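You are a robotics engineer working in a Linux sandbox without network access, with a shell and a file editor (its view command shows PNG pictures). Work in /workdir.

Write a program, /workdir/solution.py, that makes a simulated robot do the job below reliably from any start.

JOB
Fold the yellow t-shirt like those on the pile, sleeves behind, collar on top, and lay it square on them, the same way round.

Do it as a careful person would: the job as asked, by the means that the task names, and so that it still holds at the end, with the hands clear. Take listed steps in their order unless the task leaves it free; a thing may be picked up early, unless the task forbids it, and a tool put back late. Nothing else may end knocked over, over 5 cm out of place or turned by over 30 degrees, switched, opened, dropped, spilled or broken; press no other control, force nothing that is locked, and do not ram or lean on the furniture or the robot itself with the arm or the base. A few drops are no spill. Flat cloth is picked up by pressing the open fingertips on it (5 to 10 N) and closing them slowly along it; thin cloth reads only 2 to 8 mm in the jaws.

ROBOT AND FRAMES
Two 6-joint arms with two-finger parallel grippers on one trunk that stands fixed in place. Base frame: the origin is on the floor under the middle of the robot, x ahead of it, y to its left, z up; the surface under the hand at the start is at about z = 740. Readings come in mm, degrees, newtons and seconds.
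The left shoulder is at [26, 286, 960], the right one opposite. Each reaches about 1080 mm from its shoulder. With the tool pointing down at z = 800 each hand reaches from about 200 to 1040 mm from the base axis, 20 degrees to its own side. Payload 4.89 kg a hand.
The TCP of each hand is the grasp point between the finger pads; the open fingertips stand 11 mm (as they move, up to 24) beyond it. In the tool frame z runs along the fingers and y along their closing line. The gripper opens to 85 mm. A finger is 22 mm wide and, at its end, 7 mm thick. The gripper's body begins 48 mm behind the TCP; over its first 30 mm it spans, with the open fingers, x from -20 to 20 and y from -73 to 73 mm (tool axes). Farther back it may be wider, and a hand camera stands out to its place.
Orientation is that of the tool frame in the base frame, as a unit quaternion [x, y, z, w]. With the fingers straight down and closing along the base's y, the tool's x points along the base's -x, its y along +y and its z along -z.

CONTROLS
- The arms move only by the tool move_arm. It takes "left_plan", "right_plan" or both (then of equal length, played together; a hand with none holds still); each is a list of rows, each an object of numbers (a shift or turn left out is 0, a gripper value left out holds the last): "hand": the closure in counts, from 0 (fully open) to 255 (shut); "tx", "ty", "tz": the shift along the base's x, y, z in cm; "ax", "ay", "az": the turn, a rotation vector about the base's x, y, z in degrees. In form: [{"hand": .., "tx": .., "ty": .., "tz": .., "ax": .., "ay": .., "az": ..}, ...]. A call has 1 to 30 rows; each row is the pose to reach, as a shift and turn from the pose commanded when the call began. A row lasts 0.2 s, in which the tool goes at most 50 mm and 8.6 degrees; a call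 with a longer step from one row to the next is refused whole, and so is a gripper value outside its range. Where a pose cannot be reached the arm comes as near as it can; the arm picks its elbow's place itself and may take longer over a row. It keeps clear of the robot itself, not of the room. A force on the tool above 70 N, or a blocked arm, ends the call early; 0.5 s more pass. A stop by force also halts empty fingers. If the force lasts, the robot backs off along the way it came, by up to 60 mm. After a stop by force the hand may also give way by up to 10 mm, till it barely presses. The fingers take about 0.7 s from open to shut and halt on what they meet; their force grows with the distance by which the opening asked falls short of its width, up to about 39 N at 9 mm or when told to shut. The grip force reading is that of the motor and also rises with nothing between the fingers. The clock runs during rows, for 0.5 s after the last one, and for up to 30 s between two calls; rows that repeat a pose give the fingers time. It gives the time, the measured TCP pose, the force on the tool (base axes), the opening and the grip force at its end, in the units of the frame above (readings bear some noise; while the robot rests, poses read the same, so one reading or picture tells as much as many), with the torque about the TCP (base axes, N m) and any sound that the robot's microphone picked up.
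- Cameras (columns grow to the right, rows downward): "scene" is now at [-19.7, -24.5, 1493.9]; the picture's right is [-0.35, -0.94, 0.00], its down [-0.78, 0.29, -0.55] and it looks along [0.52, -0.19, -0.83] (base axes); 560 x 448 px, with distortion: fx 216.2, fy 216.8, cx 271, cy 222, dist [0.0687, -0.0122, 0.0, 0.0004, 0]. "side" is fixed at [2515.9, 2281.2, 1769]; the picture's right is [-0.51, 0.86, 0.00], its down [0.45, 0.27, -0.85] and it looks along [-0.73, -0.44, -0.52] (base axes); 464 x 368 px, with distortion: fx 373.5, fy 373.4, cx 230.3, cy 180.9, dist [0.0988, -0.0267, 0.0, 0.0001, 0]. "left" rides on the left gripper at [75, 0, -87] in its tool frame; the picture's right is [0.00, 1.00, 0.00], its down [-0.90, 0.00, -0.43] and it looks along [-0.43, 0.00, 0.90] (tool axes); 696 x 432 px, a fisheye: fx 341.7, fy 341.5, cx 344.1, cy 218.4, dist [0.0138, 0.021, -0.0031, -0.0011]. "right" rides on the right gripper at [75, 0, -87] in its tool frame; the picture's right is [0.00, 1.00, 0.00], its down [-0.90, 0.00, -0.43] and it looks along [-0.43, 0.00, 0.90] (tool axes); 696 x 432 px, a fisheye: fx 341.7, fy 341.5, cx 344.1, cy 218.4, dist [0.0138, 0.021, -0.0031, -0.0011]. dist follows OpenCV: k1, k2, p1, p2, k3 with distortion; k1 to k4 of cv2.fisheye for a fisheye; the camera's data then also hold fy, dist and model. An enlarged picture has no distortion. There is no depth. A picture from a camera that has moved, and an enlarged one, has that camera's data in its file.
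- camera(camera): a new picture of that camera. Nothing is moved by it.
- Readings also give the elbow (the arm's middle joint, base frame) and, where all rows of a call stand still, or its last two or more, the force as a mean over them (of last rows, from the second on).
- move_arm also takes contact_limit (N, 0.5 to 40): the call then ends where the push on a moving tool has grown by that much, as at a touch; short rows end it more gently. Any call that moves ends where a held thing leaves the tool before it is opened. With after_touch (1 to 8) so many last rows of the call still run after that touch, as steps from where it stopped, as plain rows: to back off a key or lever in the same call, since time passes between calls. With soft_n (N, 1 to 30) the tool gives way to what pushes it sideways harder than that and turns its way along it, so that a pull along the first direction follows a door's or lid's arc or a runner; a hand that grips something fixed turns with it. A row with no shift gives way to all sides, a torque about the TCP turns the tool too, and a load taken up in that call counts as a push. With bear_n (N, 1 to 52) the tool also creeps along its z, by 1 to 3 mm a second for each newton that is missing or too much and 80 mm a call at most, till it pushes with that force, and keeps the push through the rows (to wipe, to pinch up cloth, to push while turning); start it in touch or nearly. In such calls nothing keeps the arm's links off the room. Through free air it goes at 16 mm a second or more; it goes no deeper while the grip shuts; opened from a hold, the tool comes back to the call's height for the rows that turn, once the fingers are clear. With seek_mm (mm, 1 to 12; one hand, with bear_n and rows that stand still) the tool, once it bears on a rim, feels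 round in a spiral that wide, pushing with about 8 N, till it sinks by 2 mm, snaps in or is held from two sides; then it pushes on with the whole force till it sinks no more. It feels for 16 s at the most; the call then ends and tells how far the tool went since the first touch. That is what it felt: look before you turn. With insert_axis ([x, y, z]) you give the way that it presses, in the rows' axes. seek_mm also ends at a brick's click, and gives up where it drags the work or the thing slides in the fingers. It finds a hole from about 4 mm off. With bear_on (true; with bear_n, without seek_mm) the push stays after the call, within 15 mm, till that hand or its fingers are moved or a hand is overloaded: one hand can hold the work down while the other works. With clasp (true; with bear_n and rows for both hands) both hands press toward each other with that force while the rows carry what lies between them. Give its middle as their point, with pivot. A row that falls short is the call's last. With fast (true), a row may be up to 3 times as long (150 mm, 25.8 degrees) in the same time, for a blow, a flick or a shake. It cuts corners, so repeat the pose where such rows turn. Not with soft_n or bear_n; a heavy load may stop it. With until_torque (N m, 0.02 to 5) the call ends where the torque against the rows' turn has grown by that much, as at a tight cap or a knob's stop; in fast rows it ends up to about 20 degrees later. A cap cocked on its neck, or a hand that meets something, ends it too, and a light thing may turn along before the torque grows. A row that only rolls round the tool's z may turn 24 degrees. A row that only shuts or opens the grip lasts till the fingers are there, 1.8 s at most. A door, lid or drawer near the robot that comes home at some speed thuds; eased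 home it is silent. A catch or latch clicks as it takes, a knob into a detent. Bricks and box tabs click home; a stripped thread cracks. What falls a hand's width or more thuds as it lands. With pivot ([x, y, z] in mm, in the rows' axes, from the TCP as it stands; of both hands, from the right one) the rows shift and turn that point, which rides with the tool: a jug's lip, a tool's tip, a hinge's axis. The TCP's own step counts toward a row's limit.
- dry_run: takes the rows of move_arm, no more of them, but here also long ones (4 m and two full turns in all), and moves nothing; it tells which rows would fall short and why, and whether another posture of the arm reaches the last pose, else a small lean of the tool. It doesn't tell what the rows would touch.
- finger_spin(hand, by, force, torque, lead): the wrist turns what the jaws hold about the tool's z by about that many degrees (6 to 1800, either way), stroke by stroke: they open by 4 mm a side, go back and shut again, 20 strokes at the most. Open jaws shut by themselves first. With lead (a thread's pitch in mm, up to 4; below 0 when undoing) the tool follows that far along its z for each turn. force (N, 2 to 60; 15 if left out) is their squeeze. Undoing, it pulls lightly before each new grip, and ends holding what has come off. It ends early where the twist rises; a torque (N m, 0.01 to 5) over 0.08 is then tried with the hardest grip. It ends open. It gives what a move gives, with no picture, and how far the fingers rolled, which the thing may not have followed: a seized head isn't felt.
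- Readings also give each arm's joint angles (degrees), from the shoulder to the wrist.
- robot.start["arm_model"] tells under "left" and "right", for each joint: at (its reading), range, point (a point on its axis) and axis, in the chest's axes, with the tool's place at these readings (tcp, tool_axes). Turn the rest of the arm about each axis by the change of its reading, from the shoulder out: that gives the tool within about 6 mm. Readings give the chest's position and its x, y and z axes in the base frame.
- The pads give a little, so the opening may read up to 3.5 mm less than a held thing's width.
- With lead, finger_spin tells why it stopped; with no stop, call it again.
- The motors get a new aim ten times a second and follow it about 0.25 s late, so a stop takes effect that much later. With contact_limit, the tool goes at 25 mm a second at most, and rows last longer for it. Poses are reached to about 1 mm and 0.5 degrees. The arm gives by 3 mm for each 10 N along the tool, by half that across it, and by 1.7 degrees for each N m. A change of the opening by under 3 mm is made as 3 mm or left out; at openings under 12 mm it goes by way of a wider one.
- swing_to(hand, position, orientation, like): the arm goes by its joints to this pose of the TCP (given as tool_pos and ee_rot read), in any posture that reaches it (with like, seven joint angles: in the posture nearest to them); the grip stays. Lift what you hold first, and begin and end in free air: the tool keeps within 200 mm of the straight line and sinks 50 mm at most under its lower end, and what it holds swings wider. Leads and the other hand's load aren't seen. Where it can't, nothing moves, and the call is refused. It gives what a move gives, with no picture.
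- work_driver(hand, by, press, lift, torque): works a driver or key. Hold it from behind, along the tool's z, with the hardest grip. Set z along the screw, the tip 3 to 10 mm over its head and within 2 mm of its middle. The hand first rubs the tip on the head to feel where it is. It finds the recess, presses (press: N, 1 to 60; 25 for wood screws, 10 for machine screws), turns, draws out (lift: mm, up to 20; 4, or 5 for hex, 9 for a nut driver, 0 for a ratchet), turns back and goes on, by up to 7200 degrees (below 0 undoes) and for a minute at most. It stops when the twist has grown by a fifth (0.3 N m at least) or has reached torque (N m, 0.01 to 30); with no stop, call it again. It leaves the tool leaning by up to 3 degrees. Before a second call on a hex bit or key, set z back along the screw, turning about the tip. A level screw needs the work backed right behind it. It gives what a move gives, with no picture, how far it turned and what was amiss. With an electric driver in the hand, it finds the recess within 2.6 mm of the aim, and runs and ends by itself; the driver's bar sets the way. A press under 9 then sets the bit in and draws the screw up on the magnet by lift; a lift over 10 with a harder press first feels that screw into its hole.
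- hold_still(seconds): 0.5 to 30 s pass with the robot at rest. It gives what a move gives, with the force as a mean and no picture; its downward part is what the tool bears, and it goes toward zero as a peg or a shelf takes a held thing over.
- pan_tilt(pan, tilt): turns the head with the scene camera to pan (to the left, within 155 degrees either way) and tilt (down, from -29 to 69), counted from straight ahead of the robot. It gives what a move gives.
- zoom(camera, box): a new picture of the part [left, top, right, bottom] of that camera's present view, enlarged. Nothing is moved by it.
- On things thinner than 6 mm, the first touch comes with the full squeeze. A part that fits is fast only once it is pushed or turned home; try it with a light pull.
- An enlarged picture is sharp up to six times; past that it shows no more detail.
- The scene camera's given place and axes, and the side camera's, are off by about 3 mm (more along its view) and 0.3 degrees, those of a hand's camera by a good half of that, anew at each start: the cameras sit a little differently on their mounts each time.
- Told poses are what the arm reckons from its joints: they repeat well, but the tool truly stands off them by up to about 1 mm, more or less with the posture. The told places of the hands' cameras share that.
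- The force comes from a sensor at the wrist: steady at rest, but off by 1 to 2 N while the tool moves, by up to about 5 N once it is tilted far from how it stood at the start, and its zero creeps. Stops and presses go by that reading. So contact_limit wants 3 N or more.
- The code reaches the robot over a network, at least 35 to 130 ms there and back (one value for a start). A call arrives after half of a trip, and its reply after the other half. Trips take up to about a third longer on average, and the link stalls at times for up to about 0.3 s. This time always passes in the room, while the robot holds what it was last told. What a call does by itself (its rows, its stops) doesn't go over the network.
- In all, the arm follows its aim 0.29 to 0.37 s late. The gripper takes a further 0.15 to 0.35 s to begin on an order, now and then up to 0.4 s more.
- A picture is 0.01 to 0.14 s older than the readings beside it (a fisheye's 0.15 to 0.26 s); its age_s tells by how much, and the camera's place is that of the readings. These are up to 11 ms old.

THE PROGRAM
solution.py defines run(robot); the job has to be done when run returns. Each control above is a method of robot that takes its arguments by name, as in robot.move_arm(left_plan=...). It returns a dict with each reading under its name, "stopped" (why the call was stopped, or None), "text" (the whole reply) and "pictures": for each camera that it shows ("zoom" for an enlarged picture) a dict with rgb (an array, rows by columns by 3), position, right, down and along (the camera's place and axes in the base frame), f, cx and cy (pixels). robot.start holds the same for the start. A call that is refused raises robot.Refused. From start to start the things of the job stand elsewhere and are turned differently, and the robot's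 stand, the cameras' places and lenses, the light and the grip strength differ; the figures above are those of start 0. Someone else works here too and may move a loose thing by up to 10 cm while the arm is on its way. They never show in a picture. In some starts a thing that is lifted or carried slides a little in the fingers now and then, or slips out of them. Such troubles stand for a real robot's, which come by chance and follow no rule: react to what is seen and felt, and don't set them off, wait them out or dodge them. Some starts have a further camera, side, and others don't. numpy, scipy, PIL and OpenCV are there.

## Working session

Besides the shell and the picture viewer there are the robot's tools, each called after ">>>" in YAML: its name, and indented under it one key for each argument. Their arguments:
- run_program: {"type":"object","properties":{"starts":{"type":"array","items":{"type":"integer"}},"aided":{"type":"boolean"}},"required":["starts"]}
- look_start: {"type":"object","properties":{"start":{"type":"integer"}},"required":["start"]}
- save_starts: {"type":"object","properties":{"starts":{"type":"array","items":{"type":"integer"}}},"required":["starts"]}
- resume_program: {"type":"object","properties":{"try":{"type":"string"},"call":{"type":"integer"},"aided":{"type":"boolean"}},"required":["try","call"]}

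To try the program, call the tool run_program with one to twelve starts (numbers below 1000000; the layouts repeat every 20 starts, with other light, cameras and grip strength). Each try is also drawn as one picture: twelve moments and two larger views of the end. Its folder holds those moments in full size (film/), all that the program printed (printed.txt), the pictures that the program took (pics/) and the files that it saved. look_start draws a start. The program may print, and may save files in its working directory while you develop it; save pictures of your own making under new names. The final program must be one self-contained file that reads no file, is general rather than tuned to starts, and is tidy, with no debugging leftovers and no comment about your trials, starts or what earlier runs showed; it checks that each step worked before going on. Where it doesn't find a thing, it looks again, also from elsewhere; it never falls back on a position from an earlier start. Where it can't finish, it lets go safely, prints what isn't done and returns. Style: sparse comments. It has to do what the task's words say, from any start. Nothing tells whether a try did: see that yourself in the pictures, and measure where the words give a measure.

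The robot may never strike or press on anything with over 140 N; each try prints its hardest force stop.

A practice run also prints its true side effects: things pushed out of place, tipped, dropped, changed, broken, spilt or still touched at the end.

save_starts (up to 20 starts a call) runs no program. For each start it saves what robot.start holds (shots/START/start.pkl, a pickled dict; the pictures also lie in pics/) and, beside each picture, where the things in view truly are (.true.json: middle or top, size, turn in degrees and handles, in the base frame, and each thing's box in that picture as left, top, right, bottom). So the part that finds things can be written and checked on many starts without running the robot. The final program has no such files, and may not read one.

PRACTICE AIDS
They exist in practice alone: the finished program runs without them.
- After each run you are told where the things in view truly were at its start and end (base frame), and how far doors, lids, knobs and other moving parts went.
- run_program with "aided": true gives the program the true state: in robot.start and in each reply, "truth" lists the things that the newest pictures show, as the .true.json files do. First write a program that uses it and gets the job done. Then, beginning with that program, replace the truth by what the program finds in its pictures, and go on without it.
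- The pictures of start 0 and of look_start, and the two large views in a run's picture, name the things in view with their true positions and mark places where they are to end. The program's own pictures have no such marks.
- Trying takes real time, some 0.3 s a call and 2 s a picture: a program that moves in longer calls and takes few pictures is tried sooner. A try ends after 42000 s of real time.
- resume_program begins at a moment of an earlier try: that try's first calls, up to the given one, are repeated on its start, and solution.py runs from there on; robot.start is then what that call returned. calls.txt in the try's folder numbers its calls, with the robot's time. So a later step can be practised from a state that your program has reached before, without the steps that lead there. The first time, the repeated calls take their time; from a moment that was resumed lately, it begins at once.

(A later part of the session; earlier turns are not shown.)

```bash
cd /workdir && sed -n 1,420p solution.py
```

```text
"""Folds a t-shirt that lies back up and lays it, collar up, on the pile beside it.

Both sides are folded in, then the hem is folded up to the collar. The packet is taken
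by the corners of that fold and laid down toward the robot, which turns it over.
"""
import cv2
import numpy as np
from scipy.spatial import cKDTree
from scipy.spatial.transform import Rotation as Rot

HANDS = ("left", "right")
SIDE = {"left": 1, "right": -1}
TABLE = 740.0
FIELD = ((120, -700), (1050, 750))
TIP = 24.0  # fingertips beyond the TCP, jaws nearly shut
Z = np.array([0.0, 0.0, 1.0])
DOWN = Rot.from_quat([0, 1, 0, 0])
VIEWS = ((0, 330), (0, 560), (25, 560), (-25, 560))  # head pan, parked hands' distance aside

CUFF_PLACE = 0.56  # along the cuff, from its outer corner
CUFF_LEAN = 53
CUFF_YAW = 10
CUFF_PULL = 14
CUFF_HEIGHT = 17
STROKE_HEIGHTS = 18, 25
SIDE_SLACK = 0.65
SIDE_INSET = 4
CROSS_INSET = 2
CORNER_INSET, CORNER_BITE = 22, 32
TOW_HEIGHT, TOW_SLACK = 85, 22
TAIL_DRAG = -10


class Trouble(Exception):
    """The job can't go on."""


class Missed(Trouble):
    """The step may be tried again after a new look."""


class Unclear(Missed):
    """A picture doesn't show what was looked for."""


class Stopped(Trouble):
    """A move ended early."""


class Short(Stopped):
    """An arm couldn't follow its path."""


# ---------------------------------------------------------------- geometry

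def unit(v):
    return np.asarray(v, float) / np.linalg.norm(v)


def turn(axis, degrees):
    return Rot.from_rotvec(unit(axis) * degrees, degrees=True)


def upright(closing, like):
    """Fingers down, closing along `closing`, the tool's y on the side of `like`."""
    y = unit(closing) * np.sign(np.dot(closing, like))
    return Rot.from_matrix(np.column_stack([np.cross(y, -Z), y, -Z]))


def pose(tip, rot, width):
    return np.asarray(tip, float) - rot.apply([0, 0, TIP]), rot, width


class Frame:
    """Axes on the table: u at `angle` from the base's x, v to the left of it."""

    def __init__(self, origin, angle):
        self.origin = np.array([origin[0], origin[1], TABLE])
        self.angle = (angle + 180) % 360 - 180
        self.u = turn(Z, angle).apply([1, 0, 0])
        self.v = np.cross(Z, self.u)

    def at(self, u, v, height=0.0):
        return self.origin + u * self.u + v * self.v + height * Z

    def moved(self, u, v, angle=0.0):
        return Frame(self.at(u, v), self.angle + angle)

    def local(self, points):
        return (np.asarray(points)[..., :2] - self.origin[:2]) @ np.array([self.u[:2], self.v[:2]]).T

    def world(self, uv):
        return self.origin[:2] + np.asarray(uv) @ np.array([self.u[:2], self.v[:2]])


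# ---------------------------------------------------------------- pictures

def project(pic, points):
    d = np.asarray(points, float) - pic["position"]
    x, y, z = d @ pic["right"], d @ pic["down"], d @ pic["along"]
    k = pic.get("dist")
    if pic.get("model") == "fisheye":
        r = np.hypot(x, y) + 1e-9
        t = np.arctan2(r, z)
        g = t * (1 + k[0] * t**2 + k[1] * t**4 + k[2] * t**6 + k[3] * t**8) / r
        a, b, seen = x * g, y * g, t < 1.05
    else:
        a, b = x / np.maximum(z, 1), y / np.maximum(z, 1)
        r2 = a * a + b * b
        seen = (z > 1) & (r2 < 3.2)
        if k is not None and len(k) == 5:
            g = 1 + k[0] * r2 + k[1] * r2**2 + k[4] * r2**3
            a, b = (a * g + 2 * k[2] * a * b + k[3] * (r2 + 2 * a * a),
                    b * g + 2 * k[3] * a * b + k[2] * (r2 + 2 * b * b))
    return (np.where(seen, pic["cx"] + pic["f"] * a, -1e4),
            np.where(seen, pic["cy"] + pic.get("fy", pic["f"]) * b, -1e4))


def sample(pic, points):
    col, row = project(pic, points)
    smooth = cv2.GaussianBlur(np.ascontiguousarray(pic["rgb"]), (0, 0), 0.7)
    return cv2.remap(smooth, col.astype(np.float32), row.astype(np.float32), cv2.INTER_LINEAR)


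def coloured(rgb, colour):
    r, g, b = cv2.split(rgb.astype(np.float32))
    hue = (g - b) / np.maximum(r - b, 1)
    if colour == "yellow":
        return (r > 45) & (b < 0.62 * r) & (hue > 0.42) & (g < 1.06 * r)
    return (r > 45) & (b < 0.68 * r) & (hue < 0.35) & (g < 0.68 * r)


class Plan:
    """A picture redrawn as seen from above on the level z, at 1 mm a pixel."""

    def __init__(self, pic, z, low, high):
        self.low = np.floor(low[:2])
        x, y = np.meshgrid(np.arange(self.low[0], high[0]), np.arange(self.low[1], high[1]))
        self.rgb = sample(pic, np.stack([x, y, np.full_like(x, z)], -1))

    def cells(self, points):
        cell = np.rint(points[..., :2] - self.low).astype(int)
        return cell[..., 1], cell[..., 0]

    def outline(self, colour):
        mask = cv2.morphologyEx(coloured(self.rgb, colour).astype(np.uint8), cv2.MORPH_OPEN, np.ones((3, 3)))
        mask = cv2.morphologyEx(mask, cv2.MORPH_CLOSE, np.ones((5, 5)))
        found = cv2.findContours(mask, cv2.RETR_EXTERNAL, cv2.CHAIN_APPROX_NONE)[0]
        best = max(found, key=cv2.contourArea, default=None)
        if best is None or cv2.contourArea(best) < 12000:
            raise Unclear(f"no {colour} shirt in view")
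        return best[:, 0] + self.low

    def strays(self, colour, outline, margin):
        """The area by which the cloth that lay within the outline now goes more than `margin` beyond it."""
        known = np.zeros(self.rgb.shape[:2], np.uint8)
        corners = [np.rint(outline - self.low).astype(np.int32)]
        cv2.fillPoly(known, corners, 1)
        cv2.polylines(known, corners, True, 1, 2 * margin)
        known = known > 0
        cloth = coloured(self.rgb, colour) & (self.rgb[..., 0] > 110)
        if not np.any(cloth & known):
            return 0
        paleness = self.rgb[..., 2] / (self.rgb[..., 0] + 1.0)
        cloth &= paleness < np.median(paleness[cloth & known]) + 0.13
        parts = cv2.connectedComponents(cv2.morphologyEx(cloth.astype(np.uint8), cv2.MORPH_OPEN, np.ones((7, 7))))[1]
        return int(np.sum(np.isin(parts, parts[known & (parts > 0)]) & ~known))


# ---------------------------------------------------------------- shapes

def centroid(outline):
    m = cv2.moments(outline.astype(np.float32))
    return np.array([m["m10"], m["m01"]]) / m["m00"]


def fit_line(along, across):
    """across = slope * along + offset, with stray points left out."""
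    if len(along) < 30:
        raise Unclear("an edge is too short")
    keep = np.ones(len(along), bool)
    for _ in range(4):
        line = np.polyfit(along[keep], across[keep], 1)
        miss = np.abs(across - np.polyval(line, along))
        keep = miss < max(1.5, 2.5 * np.median(miss))
    return line


def register(model, outline, frame):
    """Moves `frame` so that its points `model` lie on the outline; also gives the share that fits."""
    tree = cKDTree(outline)
    for reach in np.geomspace(80, 5, 40):
        dist, near = tree.query(frame.world(model))
        use = dist <= max(reach, np.percentile(dist, 40))
        a, b = model[use], outline[near[use]]
        h = (a - a.mean(0)).T @ (b - b.mean(0))
        angle = np.degrees(np.arctan2(h[0, 1] - h[1, 0], h[0, 0] + h[1, 1]))
        frame = Frame(b.mean(0) - Frame((0, 0), angle).world(a.mean(0)), angle)
    return frame, np.mean(tree.query(frame.world(model))[0] < 6)


class Shirt:
    """The shirt lying open: u runs from the collar's tips to the hem."""

    def __init__(self, outline):
        middle, tree = centroid(outline), cKDTree(outline)

        def lopsided(angle):
            f = Frame(middle, angle)
            return np.mean(tree.query(f.world(f.local(outline[::4]) * [1, -1]))[0])

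        angle = min(np.arange(-90, 90, 2.0), key=lopsided)
        angle = min(angle + np.arange(-2, 2, 0.1), key=lopsided)
        if lopsided(angle) > 4:
            raise Unclear("the shirt doesn't show whole and flat")
        uv = Frame(middle, angle).local(outline)
        if uv[np.argmax(np.abs(uv[:, 1])), 0] > 0:
            angle, uv = angle + 180, -uv
        self.frame = Frame(middle, angle).moved(uv[:, 0].min(), 0)
        self.outline = outline
        self.edge = uv = self.frame.local(outline)
        u, v = uv[:, 0], np.abs(uv[:, 1])
        self.length = np.percentile(u, 90)
        self.half = np.median(v[(u > 0.6 * self.length) & (u < 0.9 * self.length)])
        corners = []
        for side in (1, -1):
            sleeve = uv[side * uv[:, 1] > self.half + 15] * [1, side]
            if len(sleeve) < 20:
                raise Unclear("the sleeves aren't spread out")
            corners.append([sleeve[np.argmax(sleeve @ [-0.25, 1])], sleeve[np.argmax(sleeve @ [1, 0.25])]])
        self.cuff = np.mean(corners, 0)


class Packet:
    """Folded cloth: u runs along its middle, from its straight end to the collar."""

    def __init__(self, outline, angle=None):
        middle, (a, b), slant = cv2.minAreaRect(outline.astype(np.float32))
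        if angle is None:
            angle = slant if a > b else slant + 90
            if Frame(middle, angle).local(centroid(outline))[0] > 0:
                angle += 180
        f = Frame(middle, angle)
        for _ in range(3):
            u, v = f.local(outline).T
            mid = (u > u.min() + 0.12 * np.ptp(u)) & (u < u.min() + 0.83 * np.ptp(u))
            left, right = (fit_line(u[k], v[k]) for k in (mid & (v > v.mean()), mid & (v < v.mean())))
            slope, offset = (left + right) / 2
            start = np.median(u[(np.abs(v - offset) < 55) & (u < u.mean())])
            f = f.moved(start, offset + slope * start, np.degrees(np.arctan(slope)))
        self.frame, self.outline = f, outline
        self.length = f.local(outline)[:, 0].max()
        self.width = np.polyval(left - right, self.length / 2)
        self.fill = cv2.contourArea(outline.astype(np.float32)) / (a * b)

    @property
    def middle(self):
        return self.frame.at(self.length / 2, 0)


# ---------------------------------------------------------------- arms

def counts(width):
    return int(round(np.clip(255 * (1 - width / 85), 0, 255)))


class Arms:
    """Plays paths of (TCP position, orientation, opening) and keeps the last readings."""

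    def __init__(self, robot):
        self.robot = robot
        self.state = robot.start
        self.settled = False

    def note(self, reply):
        if "left_tool_pos" in reply:
            self.state = reply
        return reply

    def pos(self, hand):
        return np.array(self.state[hand + "_tool_pos"], float)

    def rot(self, hand):
        return Rot.from_quat(self.state[hand + "_ee_rot"])

    def holding(self):
        return [h for h in HANDS if 0.8 < self.state[h + "_grip_width"] < 20]

    def plans(self, paths):
        plans = {}
        for hand, path in paths.items():
            plans[hand + "_plan"] = rows = []
            for p, r, width in path:
                step = np.r_[(p - self.pos(hand)) / 10, (r * self.rot(hand).inv()).as_rotvec(degrees=True)]
                rows.append(dict(zip(("tx", "ty", "tz", "ax", "ay", "az"), step.round(3).tolist())))
                if width is not None:
                    rows[-1]["hand"] = counts(width)
        return plans

    def divide(self, paths, step):
        at = {h: (self.pos(h), self.rot(h)) for h in paths}
        fine = {h: [] for h in paths}
        for goals in zip(*paths.values()):
            goal = dict(zip(paths, goals))
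            shift = {h: goal[h][0] - at[h][0] for h in paths}
            spin = {h: (goal[h][1] * at[h][1].inv()).as_rotvec(degrees=True) for h in paths}
            n = int(np.ceil(max(max(np.linalg.norm(shift[h]) / step, np.linalg.norm(spin[h]) / 8.2, 1)
                                for h in paths)))
            for h in paths:
                fine[h] += [(at[h][0] + shift[h] * t, Rot.from_rotvec(spin[h] * t, degrees=True) * at[h][1],
                             goal[h][2]) for t in np.arange(1, n + 1) / n]
            at = goal
        return fine

    def reaches(self, paths):
        return "every row is in reach" in self.robot.dry_run(**self.plans(paths))["text"]

    def hand_for(self, path, hands):
        return next((h for h in hands if self.reaches({h: path})), None)

    def play(self, paths, step=46):
        fine = self.divide(paths, step)
        for i in range(0, max(map(len, fine.values())), 30):
            part = {h: path[i:i + 30] for h, path in fine.items()}
            reply = self.note(self.robot.move_arm(**self.plans(part)))
            self.settled = False
            if reply["stopped"]:
                raise Stopped(reply["stopped"])
            short = max(np.linalg.norm(self.pos(h) - path[-1][0]) for h, path in part.items())
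            if short > 15:
                raise Short(f"a move ended {short:.0f} mm short")

    def row_reached(self, paths):
        return min(int(np.argmin([np.linalg.norm(p[0] - self.pos(h)) for p in path])) for h, path in paths.items())

    def travel(self, paths):
        """Goes through free air; where the arms would meet, one goes before the other."""
        if len(paths) > 1 and not self.reaches(paths):
            first = next((h for h in paths if self.reaches({h: paths[h]})), None)
            if first:
                self.play({first: paths[first]})
                paths = {h: path for h, path in paths.items() if h != first}
        self.play(paths)

    def settle(self):
        """Pictures are older than their readings, so the arms must have been at rest for a while."""
        if not self.settled:
            self.note(self.robot.hold_still(seconds=0.5))
            self.settled = True

    def haul(self, paths, step=46):
        """Plays paths with cloth in the jaws. Gives the row at which a hand lost it, else None."""
        before = self.holding()
        try:
            self.play(paths, step)
        except Stopped:
            if self.holding() == before:
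                raise
        return None if self.holding() == before else self.row_reached(paths)

    def haul_on(self, paths, step=46):
        """The same, but goes on to the end with whatever is still held."""
        while (row := self.haul(paths, step)) is not None:
            paths = {h: path[row:] for h, path in paths.items()}

    def bear(self, rows, force=7):
        self.note(self.robot.move_arm(**{h + "_plan": r for h, r in rows.items()}, bear_n=force))

    def park(self, aside=VIEWS[0][1]):
        places = {h: np.array([600.0, SIDE[h] * aside, 1010.0]) for h in HANDS}
        if paths := {h: [(p, DOWN, None)] for h, p in places.items() if np.linalg.norm(self.pos(h) - p) > 5}:
            self.travel(paths)


# ---------------------------------------------------------------- eyes

class Eyes:
    def __init__(self, robot, arms):
        self.robot, self.arms = robot, arms
        self.pan = self.close = None
        self.head_error = np.zeros(3)

    def corrected(self, pic):
        return dict(pic, position=pic["position"] + self.head_error)

    def head(self):
        return self.corrected(self.arms.note(self.robot.camera(camera="scene"))["pictures"]["scene"])

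    def hand(self, hand):
        """The hand camera's picture, with the fingers' part blacked out."""
        self.arms.settle()
        pic = dict(self.arms.note(self.robot.camera(camera=hand))["pictures"][hand])
        pic["rgb"] = pic["rgb"].copy()
        pic["rgb"][int(pic["cy"]) + 28:] = 0
        return pic

    def from_above(self, point):
        self.arms.play({"left": [(np.array([point[0] + 15, point[1], TABLE + 345]), DOWN, 85)]})
        return self.hand("left")

    def outline(self, colour, z):
        wide = self.head()
        rough = Plan(wide, z, *FIELD).outline(colour)
        low, high = rough.min(0) - 35, rough.max(0) + 35
        col, row = project(wide, [[x, y, z] for x in (low[0], high[0]) for y in (low[1], high[1])])
        rows, cols = wide["rgb"].shape[:2]
        box = np.clip([col.min(), row.min(), col.max(), row.max()], 0, [cols, rows, cols, rows])
        self.close = self.corrected(self.robot.zoom(camera="scene", box=[int(b) for b in box])["pictures"]["zoom"])
        return Plan(self.close, z, low, high).outline(colour)

    def find(self, colour, height, read):
        """Looks in one way after another, till `read` makes sense of the outline."""
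        for pan, aside in VIEWS:
            self.arms.park(aside)
            if pan != self.pan:
                self.arms.note(self.robot.pan_tilt(pan=pan, tilt=52))
                self.pan = pan
            try:
                return read(self.outline(colour, TABLE + height))
            except Unclear as reason:
```

```bash
cd /workdir && sed -n 420,887p solution.py
```

```text
            except Unclear as reason:
                last = reason
        raise last

    def calibrate(self, shirt):
        """Corrects the head camera's place by a hand camera's view of the same outline."""
        f, outline = shirt.frame, shirt.outline
        hand = "left" if f.origin[1] > -20 else "right"
        self.arms.play({hand: [(f.at(125, 0, 400), upright(f.v, [0, 1, 0]), None)]})
        plan = Plan(self.hand(hand), TABLE + 3, outline.min(0) - 130, outline.max(0) + 130)
        seen = plan.outline("yellow")
        blind = cv2.dilate((plan.rgb.max(2) == 0).astype(np.uint8), np.ones((15, 15)))
        seen = seen[blind[plan.cells(seen)] == 0]
        scale, shift, tree = 1.0, np.zeros(2), cKDTree(outline)
        for _ in range(80):
            miss, near = tree.query((seen - shift) / scale)
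            a, b = outline[near] - outline[near].mean(0), seen - seen.mean(0)
            scale = np.sum(a * b) / np.sum(a * a)
            shift = seen.mean(0) - scale * outline[near].mean(0)
        eye = self.head()["position"]
        error = np.r_[eye[:2] * scale + shift, TABLE + (eye[2] - TABLE) * scale] - eye
        if np.linalg.norm(error) > 30 or np.median(miss) > 3:
            raise Missed("the head's and the hand's view of the shirt don't agree")
        self.head_error += error

    def pile(self):
        """The pile's top shirt and the height of its top, from two views of the left hand."""
        middle = self.find("red", 30, centroid)
        views = [self.from_above(middle + [0, side]) for side in (70, -70)]

        def outlines(z):
            return [Plan(pic, z, middle - 230, middle + 230).outline("red") for pic in views]

        levels = TABLE + np.array([20, 50])
        apart = [np.subtract(*map(centroid, outlines(z)))[1] for z in levels]
        z = levels[0] - apart[0] * np.ptp(levels) / (apart[1] - apart[0])
        if not TABLE + 5 < z < TABLE + 120:
            raise Missed("the two views of the pile don't agree")
        other, pile = map(Packet, outlines(z))
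        if pile.fill < 0.8 or np.abs(pile.frame.local(other.frame.origin)).max() > 10:
            raise Missed("the pile doesn't show whole")
        return pile, z + 7 - TABLE

    def edge_offset(self, hand, grip):
        """How far the cloth's edge under the hand lies beyond where it was expected."""
        plan = Plan(self.hand(hand), TABLE + grip.thick, grip.edge - 70, grip.edge + 70)
        cloth = coloured(plan.rgb, "yellow")
        toward_camera = grip.rot.apply([1, 0, 0])
        steps = np.arange(-25, 26)
        found = []
        for aside in range(-6, 13, 2):
            on = cloth[plan.cells(grip.edge + aside * toward_camera + np.outer(steps, grip.normal))]
            if on[:4].all() and not on[-4:].any():
                found.append(steps[on].max())
        if len(found) < 5:
            raise Missed("the cloth's edge isn't under the hand")
        return np.median(found)


def hanging_skew(pic, frame, height):
    """The angle in degrees by which the packet, held at `height` over `frame`, hangs to the left."""
    v, drop = np.meshgrid(np.arange(-150.0, 151), [120.0, 135, 150])
    cloth = coloured(sample(pic, frame.at(12, v[..., None], height - drop[..., None])), "yellow")
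    middles = [(v[0, on].min() + v[0, on].max()) / 2 for on in cloth if on.sum() > 120]
    return np.degrees(np.clip(np.median(middles), -14, 14) / 135) if middles else 0.0


# ---------------------------------------------------------------- grips and paths

class Grip:
    """A pinch at an edge: one finger `bite` inside it, the other on the table beside it."""

    def __init__(self, edge, normal, rot, bite=28, thick=2):
        self.edge, self.normal, self.rot = np.array(edge, float), unit(normal), rot
        self.bite, self.thick = bite, thick

    @property
    def width(self):
        return self.bite + 12.5

    @property
    def held(self):
        return self.edge - self.bite * self.normal

    def above(self, height):
        low_corner = 11 * abs(self.rot.apply([1, 0, 0])[2])
        middle = self.held + self.normal * self.width / 2
        return pose(middle + Z * (height + self.thick + low_corner), self.rot, self.width)

    def closing_rows(self):
        """Shuts slowly, with the inner finger kept where it is."""
        rows = []
        for width in [*np.linspace(self.width, 13, 5)[1:], 0, 0, 0]:
            shift = -self.normal * (self.width - max(width, 4)) / 20
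            rows.append({"hand": counts(width), "tx": shift[0], "ty": shift[1]})
        return rows


def corner_rot(frame, hand):
    """For two hands side by side: closing along u, wrists and cameras leaning apart."""
    return turn(frame.u, -SIDE[hand] * 10) * upright(frame.u, SIDE[hand] * frame.u)


def fold_path(grip, line, out, rows, slack, height, pull=0, lean=0, yaw=0, roll=0):
    """Carries the pinched cloth in a low arch over a line, to its mirror image."""
    reach = (grip.held - line) @ out
    foot = grip.held - reach * out
    path = []
    for t in np.arange(1, rows + 1) / rows:
        s = 1 - 2 * t
        rise = reach * (np.hypot(1, slack) - np.hypot(s, slack)) + height * min(1, 4 * t)
        rot = turn(out, roll * t) * turn(Z, yaw * t) * grip.rot
        rot = turn(np.cross(out, Z), lean * max(0, (t - 0.3) / 0.7)) * rot
        path.append(pose(foot + out * (reach * s + pull * t) + Z * rise, rot, 0))
    return path


def way_out(p, rot, away):
    """Opens with the lower finger kept still, and draws back from under the cloth."""
    y, back = rot.apply([0, 1, 0]), rot.apply([0, 0, -1])
    p = p + 14 * y * y[2]
    flat = away * (8 + 28 * max(0, back @ away))
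    steps = ((0, 1, 28), (0, 1, 28), (0.3, 3, 28), (0.65, 9, 28), (1, 22, 28), (1, 60, 45), (1, 100, 55))
    return [(p + flat * s + Z * z, rot, width) for s, z, width in steps]


# ---------------------------------------------------------------- the job

class Job:
    def __init__(self, robot):
        self.arms = Arms(robot)
        self.eyes = Eyes(robot, self.arms)
        self.pile, self.pile_height = None, 0
        self.shirt = self.frame = None
        self.to_do = ["folding the sides in", "folding the shirt across", "laying it square on the pile"]

    def work(self):
        self.attempt(self.survey)
        self.attempt(self.measure_pile)
        side = self.attempt(self.fold_first_side)
        first_line = self.attempt(self.check_side, side, -side)
        self.smooth_sleeve(side, STROKE_HEIGHTS[0])
        self.attempt(self.fold_second_side, -side, first_line)
        self.attempt(self.check_side, -side, 0)
        self.smooth_sleeve(-side, STROKE_HEIGHTS[1])
        self.to_do.pop(0)
        self.attempt(self.fold_across)
        self.to_do.pop(0)
        self.attempt(self.stack)
        self.check_result()
        self.to_do.pop(0)
        self.arms.park()

    def attempt(self, step, *args):
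        for tries_left in (3, 2, 1, 0):
            try:
                return step(*args)
            except Missed as reason:
                if not tries_left:
                    raise
                print(f"Trying again: {reason}.")
                self.let_go()

    def let_go(self):
        """Sets down what is held, opens the hands and parks them."""
        arms = self.arms
        if held := arms.holding():
            drop = min(arms.pos(h)[2] for h in held) - (TABLE + self.pile_height + 50)
            if drop > 0:
                arms.play({h: [(arms.pos(h) - drop * Z, arms.rot(h), 0)] for h in held}, 30)
        if low := [h for h in HANDS if arms.pos(h)[2] < TABLE + 160]:
            steps = ((8, None), (8, 45), (8, 45), (110, 55))
            arms.play({h: [(arms.pos(h) + z * Z, arms.rot(h), w) for z, w in steps] for h in low})
        arms.park()

    # looking

    def survey(self):
        self.eyes.calibrate(self.eyes.find("yellow", 3, Shirt))

    def measure_pile(self):
        self.pile, self.pile_height = self.eyes.pile()

    @property
    def side_line(self):
        return self.pile.width / 2 - SIDE_INSET

    def locate(self, open_side):
        """Finds the partly folded shirt by its collar, its hem and the side still open, if any."""
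        edge = self.shirt.edge
        model = edge[(np.abs(edge[:, 1]) < 60) | (open_side * edge[:, 1] > 0)][::3]

        def read(outline):
            u, v = self.frame.local(outline).T
            collar = v[u < u.min() + 25]
            guesses = self.frame, self.frame.moved(u.min(), (collar.min() + collar.max()) / 2)
            frame, share = max((register(model, outline, f) for f in guesses), key=lambda fit: fit[1])
            if share < 0.45:
                raise Unclear("the shirt has lost its shape")
            self.frame = frame
            return outline

        return self.eyes.find("yellow", 3 if open_side else 5, read)

    def find_packet(self, height):
        def read(outline):
            packet = Packet(outline, self.frame.angle + 180)
            if packet.fill < 0.7:
                raise Unclear("the folded shirt has lost its shape")
            return packet

        packet = self.eyes.find("yellow", height, read)
        self.frame = packet.frame.moved(packet.length, 0, 180)
        return packet

    # handling cloth

    def pinch(self, grips, outline):
        arms = self.arms
        arms.travel({h: [g.above(100), g.above(58)] for h, g in grips.items()})
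        if Plan(self.eyes.head(), TABLE + 5, *FIELD).strays("yellow", outline, 14) > 1200:
            raise Missed("the shirt has been moved")
        for _ in range(3):
            for h, g in grips.items():
                g.edge += self.eyes.edge_offset(h, g) * g.normal
            arms.play({h: [g.above(z) for z in (35, 12, 2)] for h, g in grips.items()})
            arms.bear({h: [{"tz": 0.0}] * 3 for h in grips})
            arms.bear({h: g.closing_rows() for h, g in grips.items()})
            grips = {h: g for h, g in grips.items() if h not in arms.holding()}
            if not grips:
                return
            for g in grips.values():
                g.bite += 4
            arms.play({h: [(arms.pos(h) + 15 * Z, g.rot, None), g.above(58), g.above(58)] for h, g in grips.items()})
        raise Missed("the fingers didn't catch the cloth")

    def in_reach(self, paths, away):
        """Whether the paths can be followed, with room to spare for letting go at their end."""
        return self.arms.reaches({h: p + way_out(*p[-1][:2], 1.5 * away)[-3::2] for h, p in paths.items()})

    def carry(self, options, away, undo_rows=0):
        """Follows the first paths that are in reach, or from where they end short the next, and lets go."""
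        row = 0
        for paths in options:
            rest = {h: p[row:] for h, p in paths.items()}
            if self.in_reach(rest, away):
                try:
                    self.haul_or_undo(rest, undo_rows - row)
                except Short:
                    row = self.arms.row_reached(paths)
                else:
                    return self.release(paths, away)
        raise Trouble("a move with the cloth is out of the arms' reach")

    def release(self, hands, away):
        arms = self.arms
        back, up = ({h: way_out(arms.pos(h), arms.rot(h), d) for h in hands} for d in (away, 0 * away))
        arms.play(back if arms.reaches(back) else up)

    def haul_or_undo(self, paths, rows):
        """Where a hand loses the cloth within the first `rows` rows, the other lays it back."""
        row = self.arms.haul(paths)
        if row is None:
            return
        if row < rows:
            self.arms.haul_on({h: p[row::-1] for h, p in paths.items()})
            raise Missed("the cloth slipped from the fingers")
        self.arms.haul_on({h: p[row:] for h, p in paths.items()})

    # the sides

    def side_grips(self, f, side):
        shirt = self.shirt
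        hem_hand, cuff_hand = HANDS[::side]
        cuff = shirt.cuff[1] - shirt.cuff[0]
        u, v = shirt.cuff[0] + CUFF_PLACE * cuff
        normal = cuff[0] * side * f.v - cuff[1] * f.u
        return {hem_hand: Grip(f.at(shirt.length - 30, side * shirt.half), side * f.v, upright(f.v, f.v)),
                cuff_hand: Grip(f.at(u, side * v), normal, upright(normal, f.v))}

    def room_needed(self, side):
        """How far the shirt has to go toward the other side for both hands to get at this one."""
        for shift in range(0, 165, 15):
            grips = self.side_grips(self.frame.moved(0, side * (12 - shift)), side)
            gap = min(np.linalg.norm(self.pile.outline - g.edge[:2], axis=1).min() for g in grips.values())
            if gap > 42 and self.arms.reaches({h: [g.above(100), g.above(0)] for h, g in grips.items()}):
                break
        return shift

    def fold_first_side(self):
        self.shirt = self.eyes.find("yellow", 3, Shirt)
        self.frame = self.shirt.frame
        if abs(self.frame.angle) > 50 or abs(self.pile.frame.angle) > 50:
            raise Trouble("the shirt or the pile lies the wrong way round for these arms")
        room = {side: self.room_needed(side) for side in (-1, 1)}
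        side = -1 if room[-1] == 0 else 1
        tow = room[-side] + 10 if room[-side] else 0
        self.fold_side(side, self.shirt.outline, self.side_line, CUFF_HEIGHT, tow)
        return side

    def fold_second_side(self, side, first_line):
        outline = self.locate(side)
        line = self.side_line + np.clip((first_line - self.side_line) / 2, -5, 8)
        self.fold_side(side, outline, line, CUFF_HEIGHT + 4)

    def fold_side(self, side, outline, line, height, tow=0):
        """Folds the side and its sleeve in; before that it may tow the whole shirt by them."""
        hem_hand, cuff_hand = HANDS[::side]
        out = side * self.frame.v
        grips = self.side_grips(self.frame, side)
        self.pinch(grips, outline)
        if tow:
            steps = ((-4, 25), (-TOW_SLACK, TOW_HEIGHT), (tow - TOW_SLACK, TOW_HEIGHT))
            self.arms.haul_on({h: [pose(g.held + out * s + Z * z, g.rot, 0) for s, z in steps]
                               for h, g in grips.items()}, 24)
            self.frame = self.frame.moved(0, side * tow)
            for g in grips.values():
                g.edge += out * tow
        line, begin = self.frame.at(0, side * line), 3 if tow else 0
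        options = ({hem_hand: fold_path(grips[hem_hand], line, out, 14, SIDE_SLACK, 13, roll=-side * roll)[begin:],
                    cuff_hand: fold_path(grips[cuff_hand], line, out, 14, SIDE_SLACK, height, CUFF_PULL,
                                         CUFF_LEAN * share, side * CUFF_YAW)[begin:]}
                   for share in (1, 0.75, 0.5, 0) for roll in (0, 15, 30))
        self.carry(options, -out)

    def check_side(self, side, open_side):
        """Gives the place of the side's fold; a part that stayed outside is folded in first."""
        outline = self.locate(open_side)
        f = self.frame
        u, v = (f.local(outline) * [1, side]).T
        if v.max() < self.side_line + 38:
            return np.median(v[(v > 0) & (u > 0.2 * u.max()) & (u < 0.9 * u.max())])
        place = np.clip(u[np.argmax(v)], 45, u.max() - 28)
        out = side * f.v
        grip = Grip(f.at(place, side * v[np.abs(u - place) < 3].max()), out, upright(f.v, f.v))
        hand = self.arms.hand_for([grip.above(100), grip.above(0)], HANDS[::side])
        if hand is None:
            raise Trouble("a part that sticks out is out of reach")
        self.pinch({hand: grip}, outline)
        line = f.at(0, side * self.side_line)
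        options = ({hand: fold_path(grip, line, out, 12, SIDE_SLACK, CUFF_HEIGHT, lean=lean)} for lean in (30, 0))
        self.carry(options, -out)
        raise Missed("a part of the side stayed outside")

    def smooth_sleeve(self, side, height):
        """Where the folded sleeve shows deep shadows, strokes it toward the cuff's outer corner."""
        f, aside = self.frame, side * (self.side_line - 30)
        outer, inner = self.shirt.cuff[:, 0]
        u, v = np.meshgrid(outer + np.arange(46), side * np.arange(-28, 8))
        green = sample(self.eyes.close, f.at(u[..., None], v[..., None], height - 7))[..., 1]
        dark, usual, bright = np.percentile(cv2.GaussianBlur(green, (0, 0), 1.5), [2, 50, 98])
        if bright - dark < 0.3 * usual:
            return
        start, end = f.at(inner - 50, aside, height), f.at(outer - 25, -aside, height)
        rot = upright(end - start, f.v)
        above = [pose(start + 100 * Z, rot, 0)]
        stroke = [pose(p, rot, 0) for p in (start, start, end, end + 100 * Z)]
        if hand := self.arms.hand_for(above + stroke, HANDS[::-side]):
            self.arms.play({hand: above})
            self.arms.play({hand: stroke}, 25)

    # the cross fold

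    def corner_grips(self, packet, thick):
        f, spread = self.frame, self.side_line - CORNER_INSET
        return {h: Grip(f.at(packet.length, SIDE[h] * spread), f.u, corner_rot(f, h), CORNER_BITE, thick)
                for h in HANDS}

    def fold_across(self):
        strip = self.find_packet(5)
        if strip.length < self.pile.length + 50:
            return
        f = self.frame
        grips = self.corner_grips(strip, 5)
        self.pinch(grips, strip.outline)
        line = f.at(self.pile.length - CROSS_INSET, 0)
        options = ({h: fold_path(g, line, f.u, 20, 0.25, 20, 16, lean) for h, g in grips.items()}
                   for lean in (40, 28, 16, 0))
        self.carry(options, -f.u, 14)
        if self.find_packet(9).length > self.pile.length + 50:
            raise Missed("the cross fold didn't stay")

    # onto the pile

    def both_hands(self, stations):
        """Paths that hold the packet's fold at each (frame, u, height, lean)."""
        spread = self.side_line - CORNER_INSET + 1
        return {h: [pose(f.at(u, SIDE[h] * spread, height), turn(f.v, -lean) * corner_rot(f, h), 0)
                    for f, u, height, lean in stations] for h in HANDS}

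    def follow_pile(self, pic):
        """Takes up a move of the pile, as seen by the head while the hands are full."""
        pile = self.pile
        plan = Plan(pic, TABLE + self.pile_height - 8, pile.middle - 290, pile.middle + 290)
        if plan.strays("red", pile.outline, 18) < 900:
            return
        seen = plan.outline("red")
        model = pile.frame.local(pile.outline)
        guess = Frame(pile.frame.origin[:2] + centroid(seen) - centroid(pile.outline), pile.frame.angle)
        frame, share = register(model[::3], seen, guess)
        if share < 0.4:
            raise Unclear("the pile has been moved out of view")
        pile.frame, pile.outline = frame, frame.world(model)

    def stack(self):
        self.measure_pile()
        packet = self.find_packet(9)
        f = self.frame
        self.pinch(self.corner_grips(packet, 7), packet.outline)

        hang = packet.length - CORNER_BITE
        clear = hang + self.pile_height + 35
        lift = [(f, hang * (1 - 0.8 * t), hang * t + 25 * min(1, 3 * t), 0) for t in np.arange(1, 9) / 8]
        lift = self.both_hands([(f, hang, 12, 0), *lift, (f, 0.2 * hang, clear, 0)])
        self.haul_or_undo(lift, 10)
        try:
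            self.arms.settle()
            pic = self.eyes.head()
            self.follow_pile(pic)
            skew = hanging_skew(pic, f.moved(0.2 * hang, 0), clear)
            end = self.pile.frame.moved((self.pile.length - packet.length) / 2 + CORNER_BITE - 1, 0, -0.5 * skew)
            over, ways_down = self.way_to_pile(end, hang, clear)
        except Trouble:
            self.arms.haul_on({h: p[::-1] for h, p in lift.items()})
            raise
        self.arms.haul_on(over, 30)
        self.carry(ways_down, -end.u)

    def way_to_pile(self, end, hang, clear):
        """Brings the packet over the pile's far edge, and from there down toward the robot."""
        far, top = hang + TAIL_DRAG, self.pile_height
        for pitch in (55, 45, 35, 65, 25):
            over = self.both_hands([(end, far - 50, clear, pitch), (end, far, hang + top + 15, pitch)])
            ways_down = [self.both_hands([(end, far * (1 - t), top + hang * (1 - t) + 22 * t,
                                           pitch + (lean - pitch) * t) for t in np.linspace(0, 1, 15)])
                         for lean in range(30, -31, -10)]
            if self.arms.reaches(over) and any(self.in_reach({h: over[h] + down[h] for h in HANDS}, -end.u)
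                                               for down in ways_down):
                return over, ways_down
        raise Trouble("the pile is out of the arms' reach")

    def check_result(self):
        pile = self.pile
        self.arms.park()
        plan = Plan(self.eyes.from_above(pile.middle), TABLE + self.pile_height + 16,
                    pile.middle - 230, pile.middle + 230)
        packet = Packet(plan.outline("yellow"), pile.frame.angle)
        ours, theirs = pile.frame.local(packet.outline), pile.frame.local(pile.outline)
        gaps = np.r_[theirs.min(0) - ours.min(0), ours.max(0) - theirs.max(0)]
        twist = packet.frame.angle - pile.frame.angle
        print(f"The shirt measures {packet.length:.0f} x {packet.width:.0f} mm, the pile {pile.length:.0f} x "
              f"{pile.width:.0f} mm; edges within {np.abs(gaps).max():.0f} mm, turned by {twist:.0f} degrees.")
        if max(abs(packet.length - pile.length), abs(packet.width - pile.width)) > 25:
            raise Trouble("the shirt isn't the size of the others")
        if np.abs(gaps).max() > 25 or abs(twist) > 10:
            raise Trouble("the shirt lies off the pile's edges")


def run(robot):
    job = Job(robot)
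    try:
        job.work()
    except (Trouble, robot.Refused) as reason:
        print(f"Stopped: {reason}. Not done: {', '.join(job.to_do) or 'parking the hands'}.")
        try:
            job.let_go()
        except (Trouble, robot.Refused) as reason:
            print(f"The hands couldn't be cleared: {reason}.")
```

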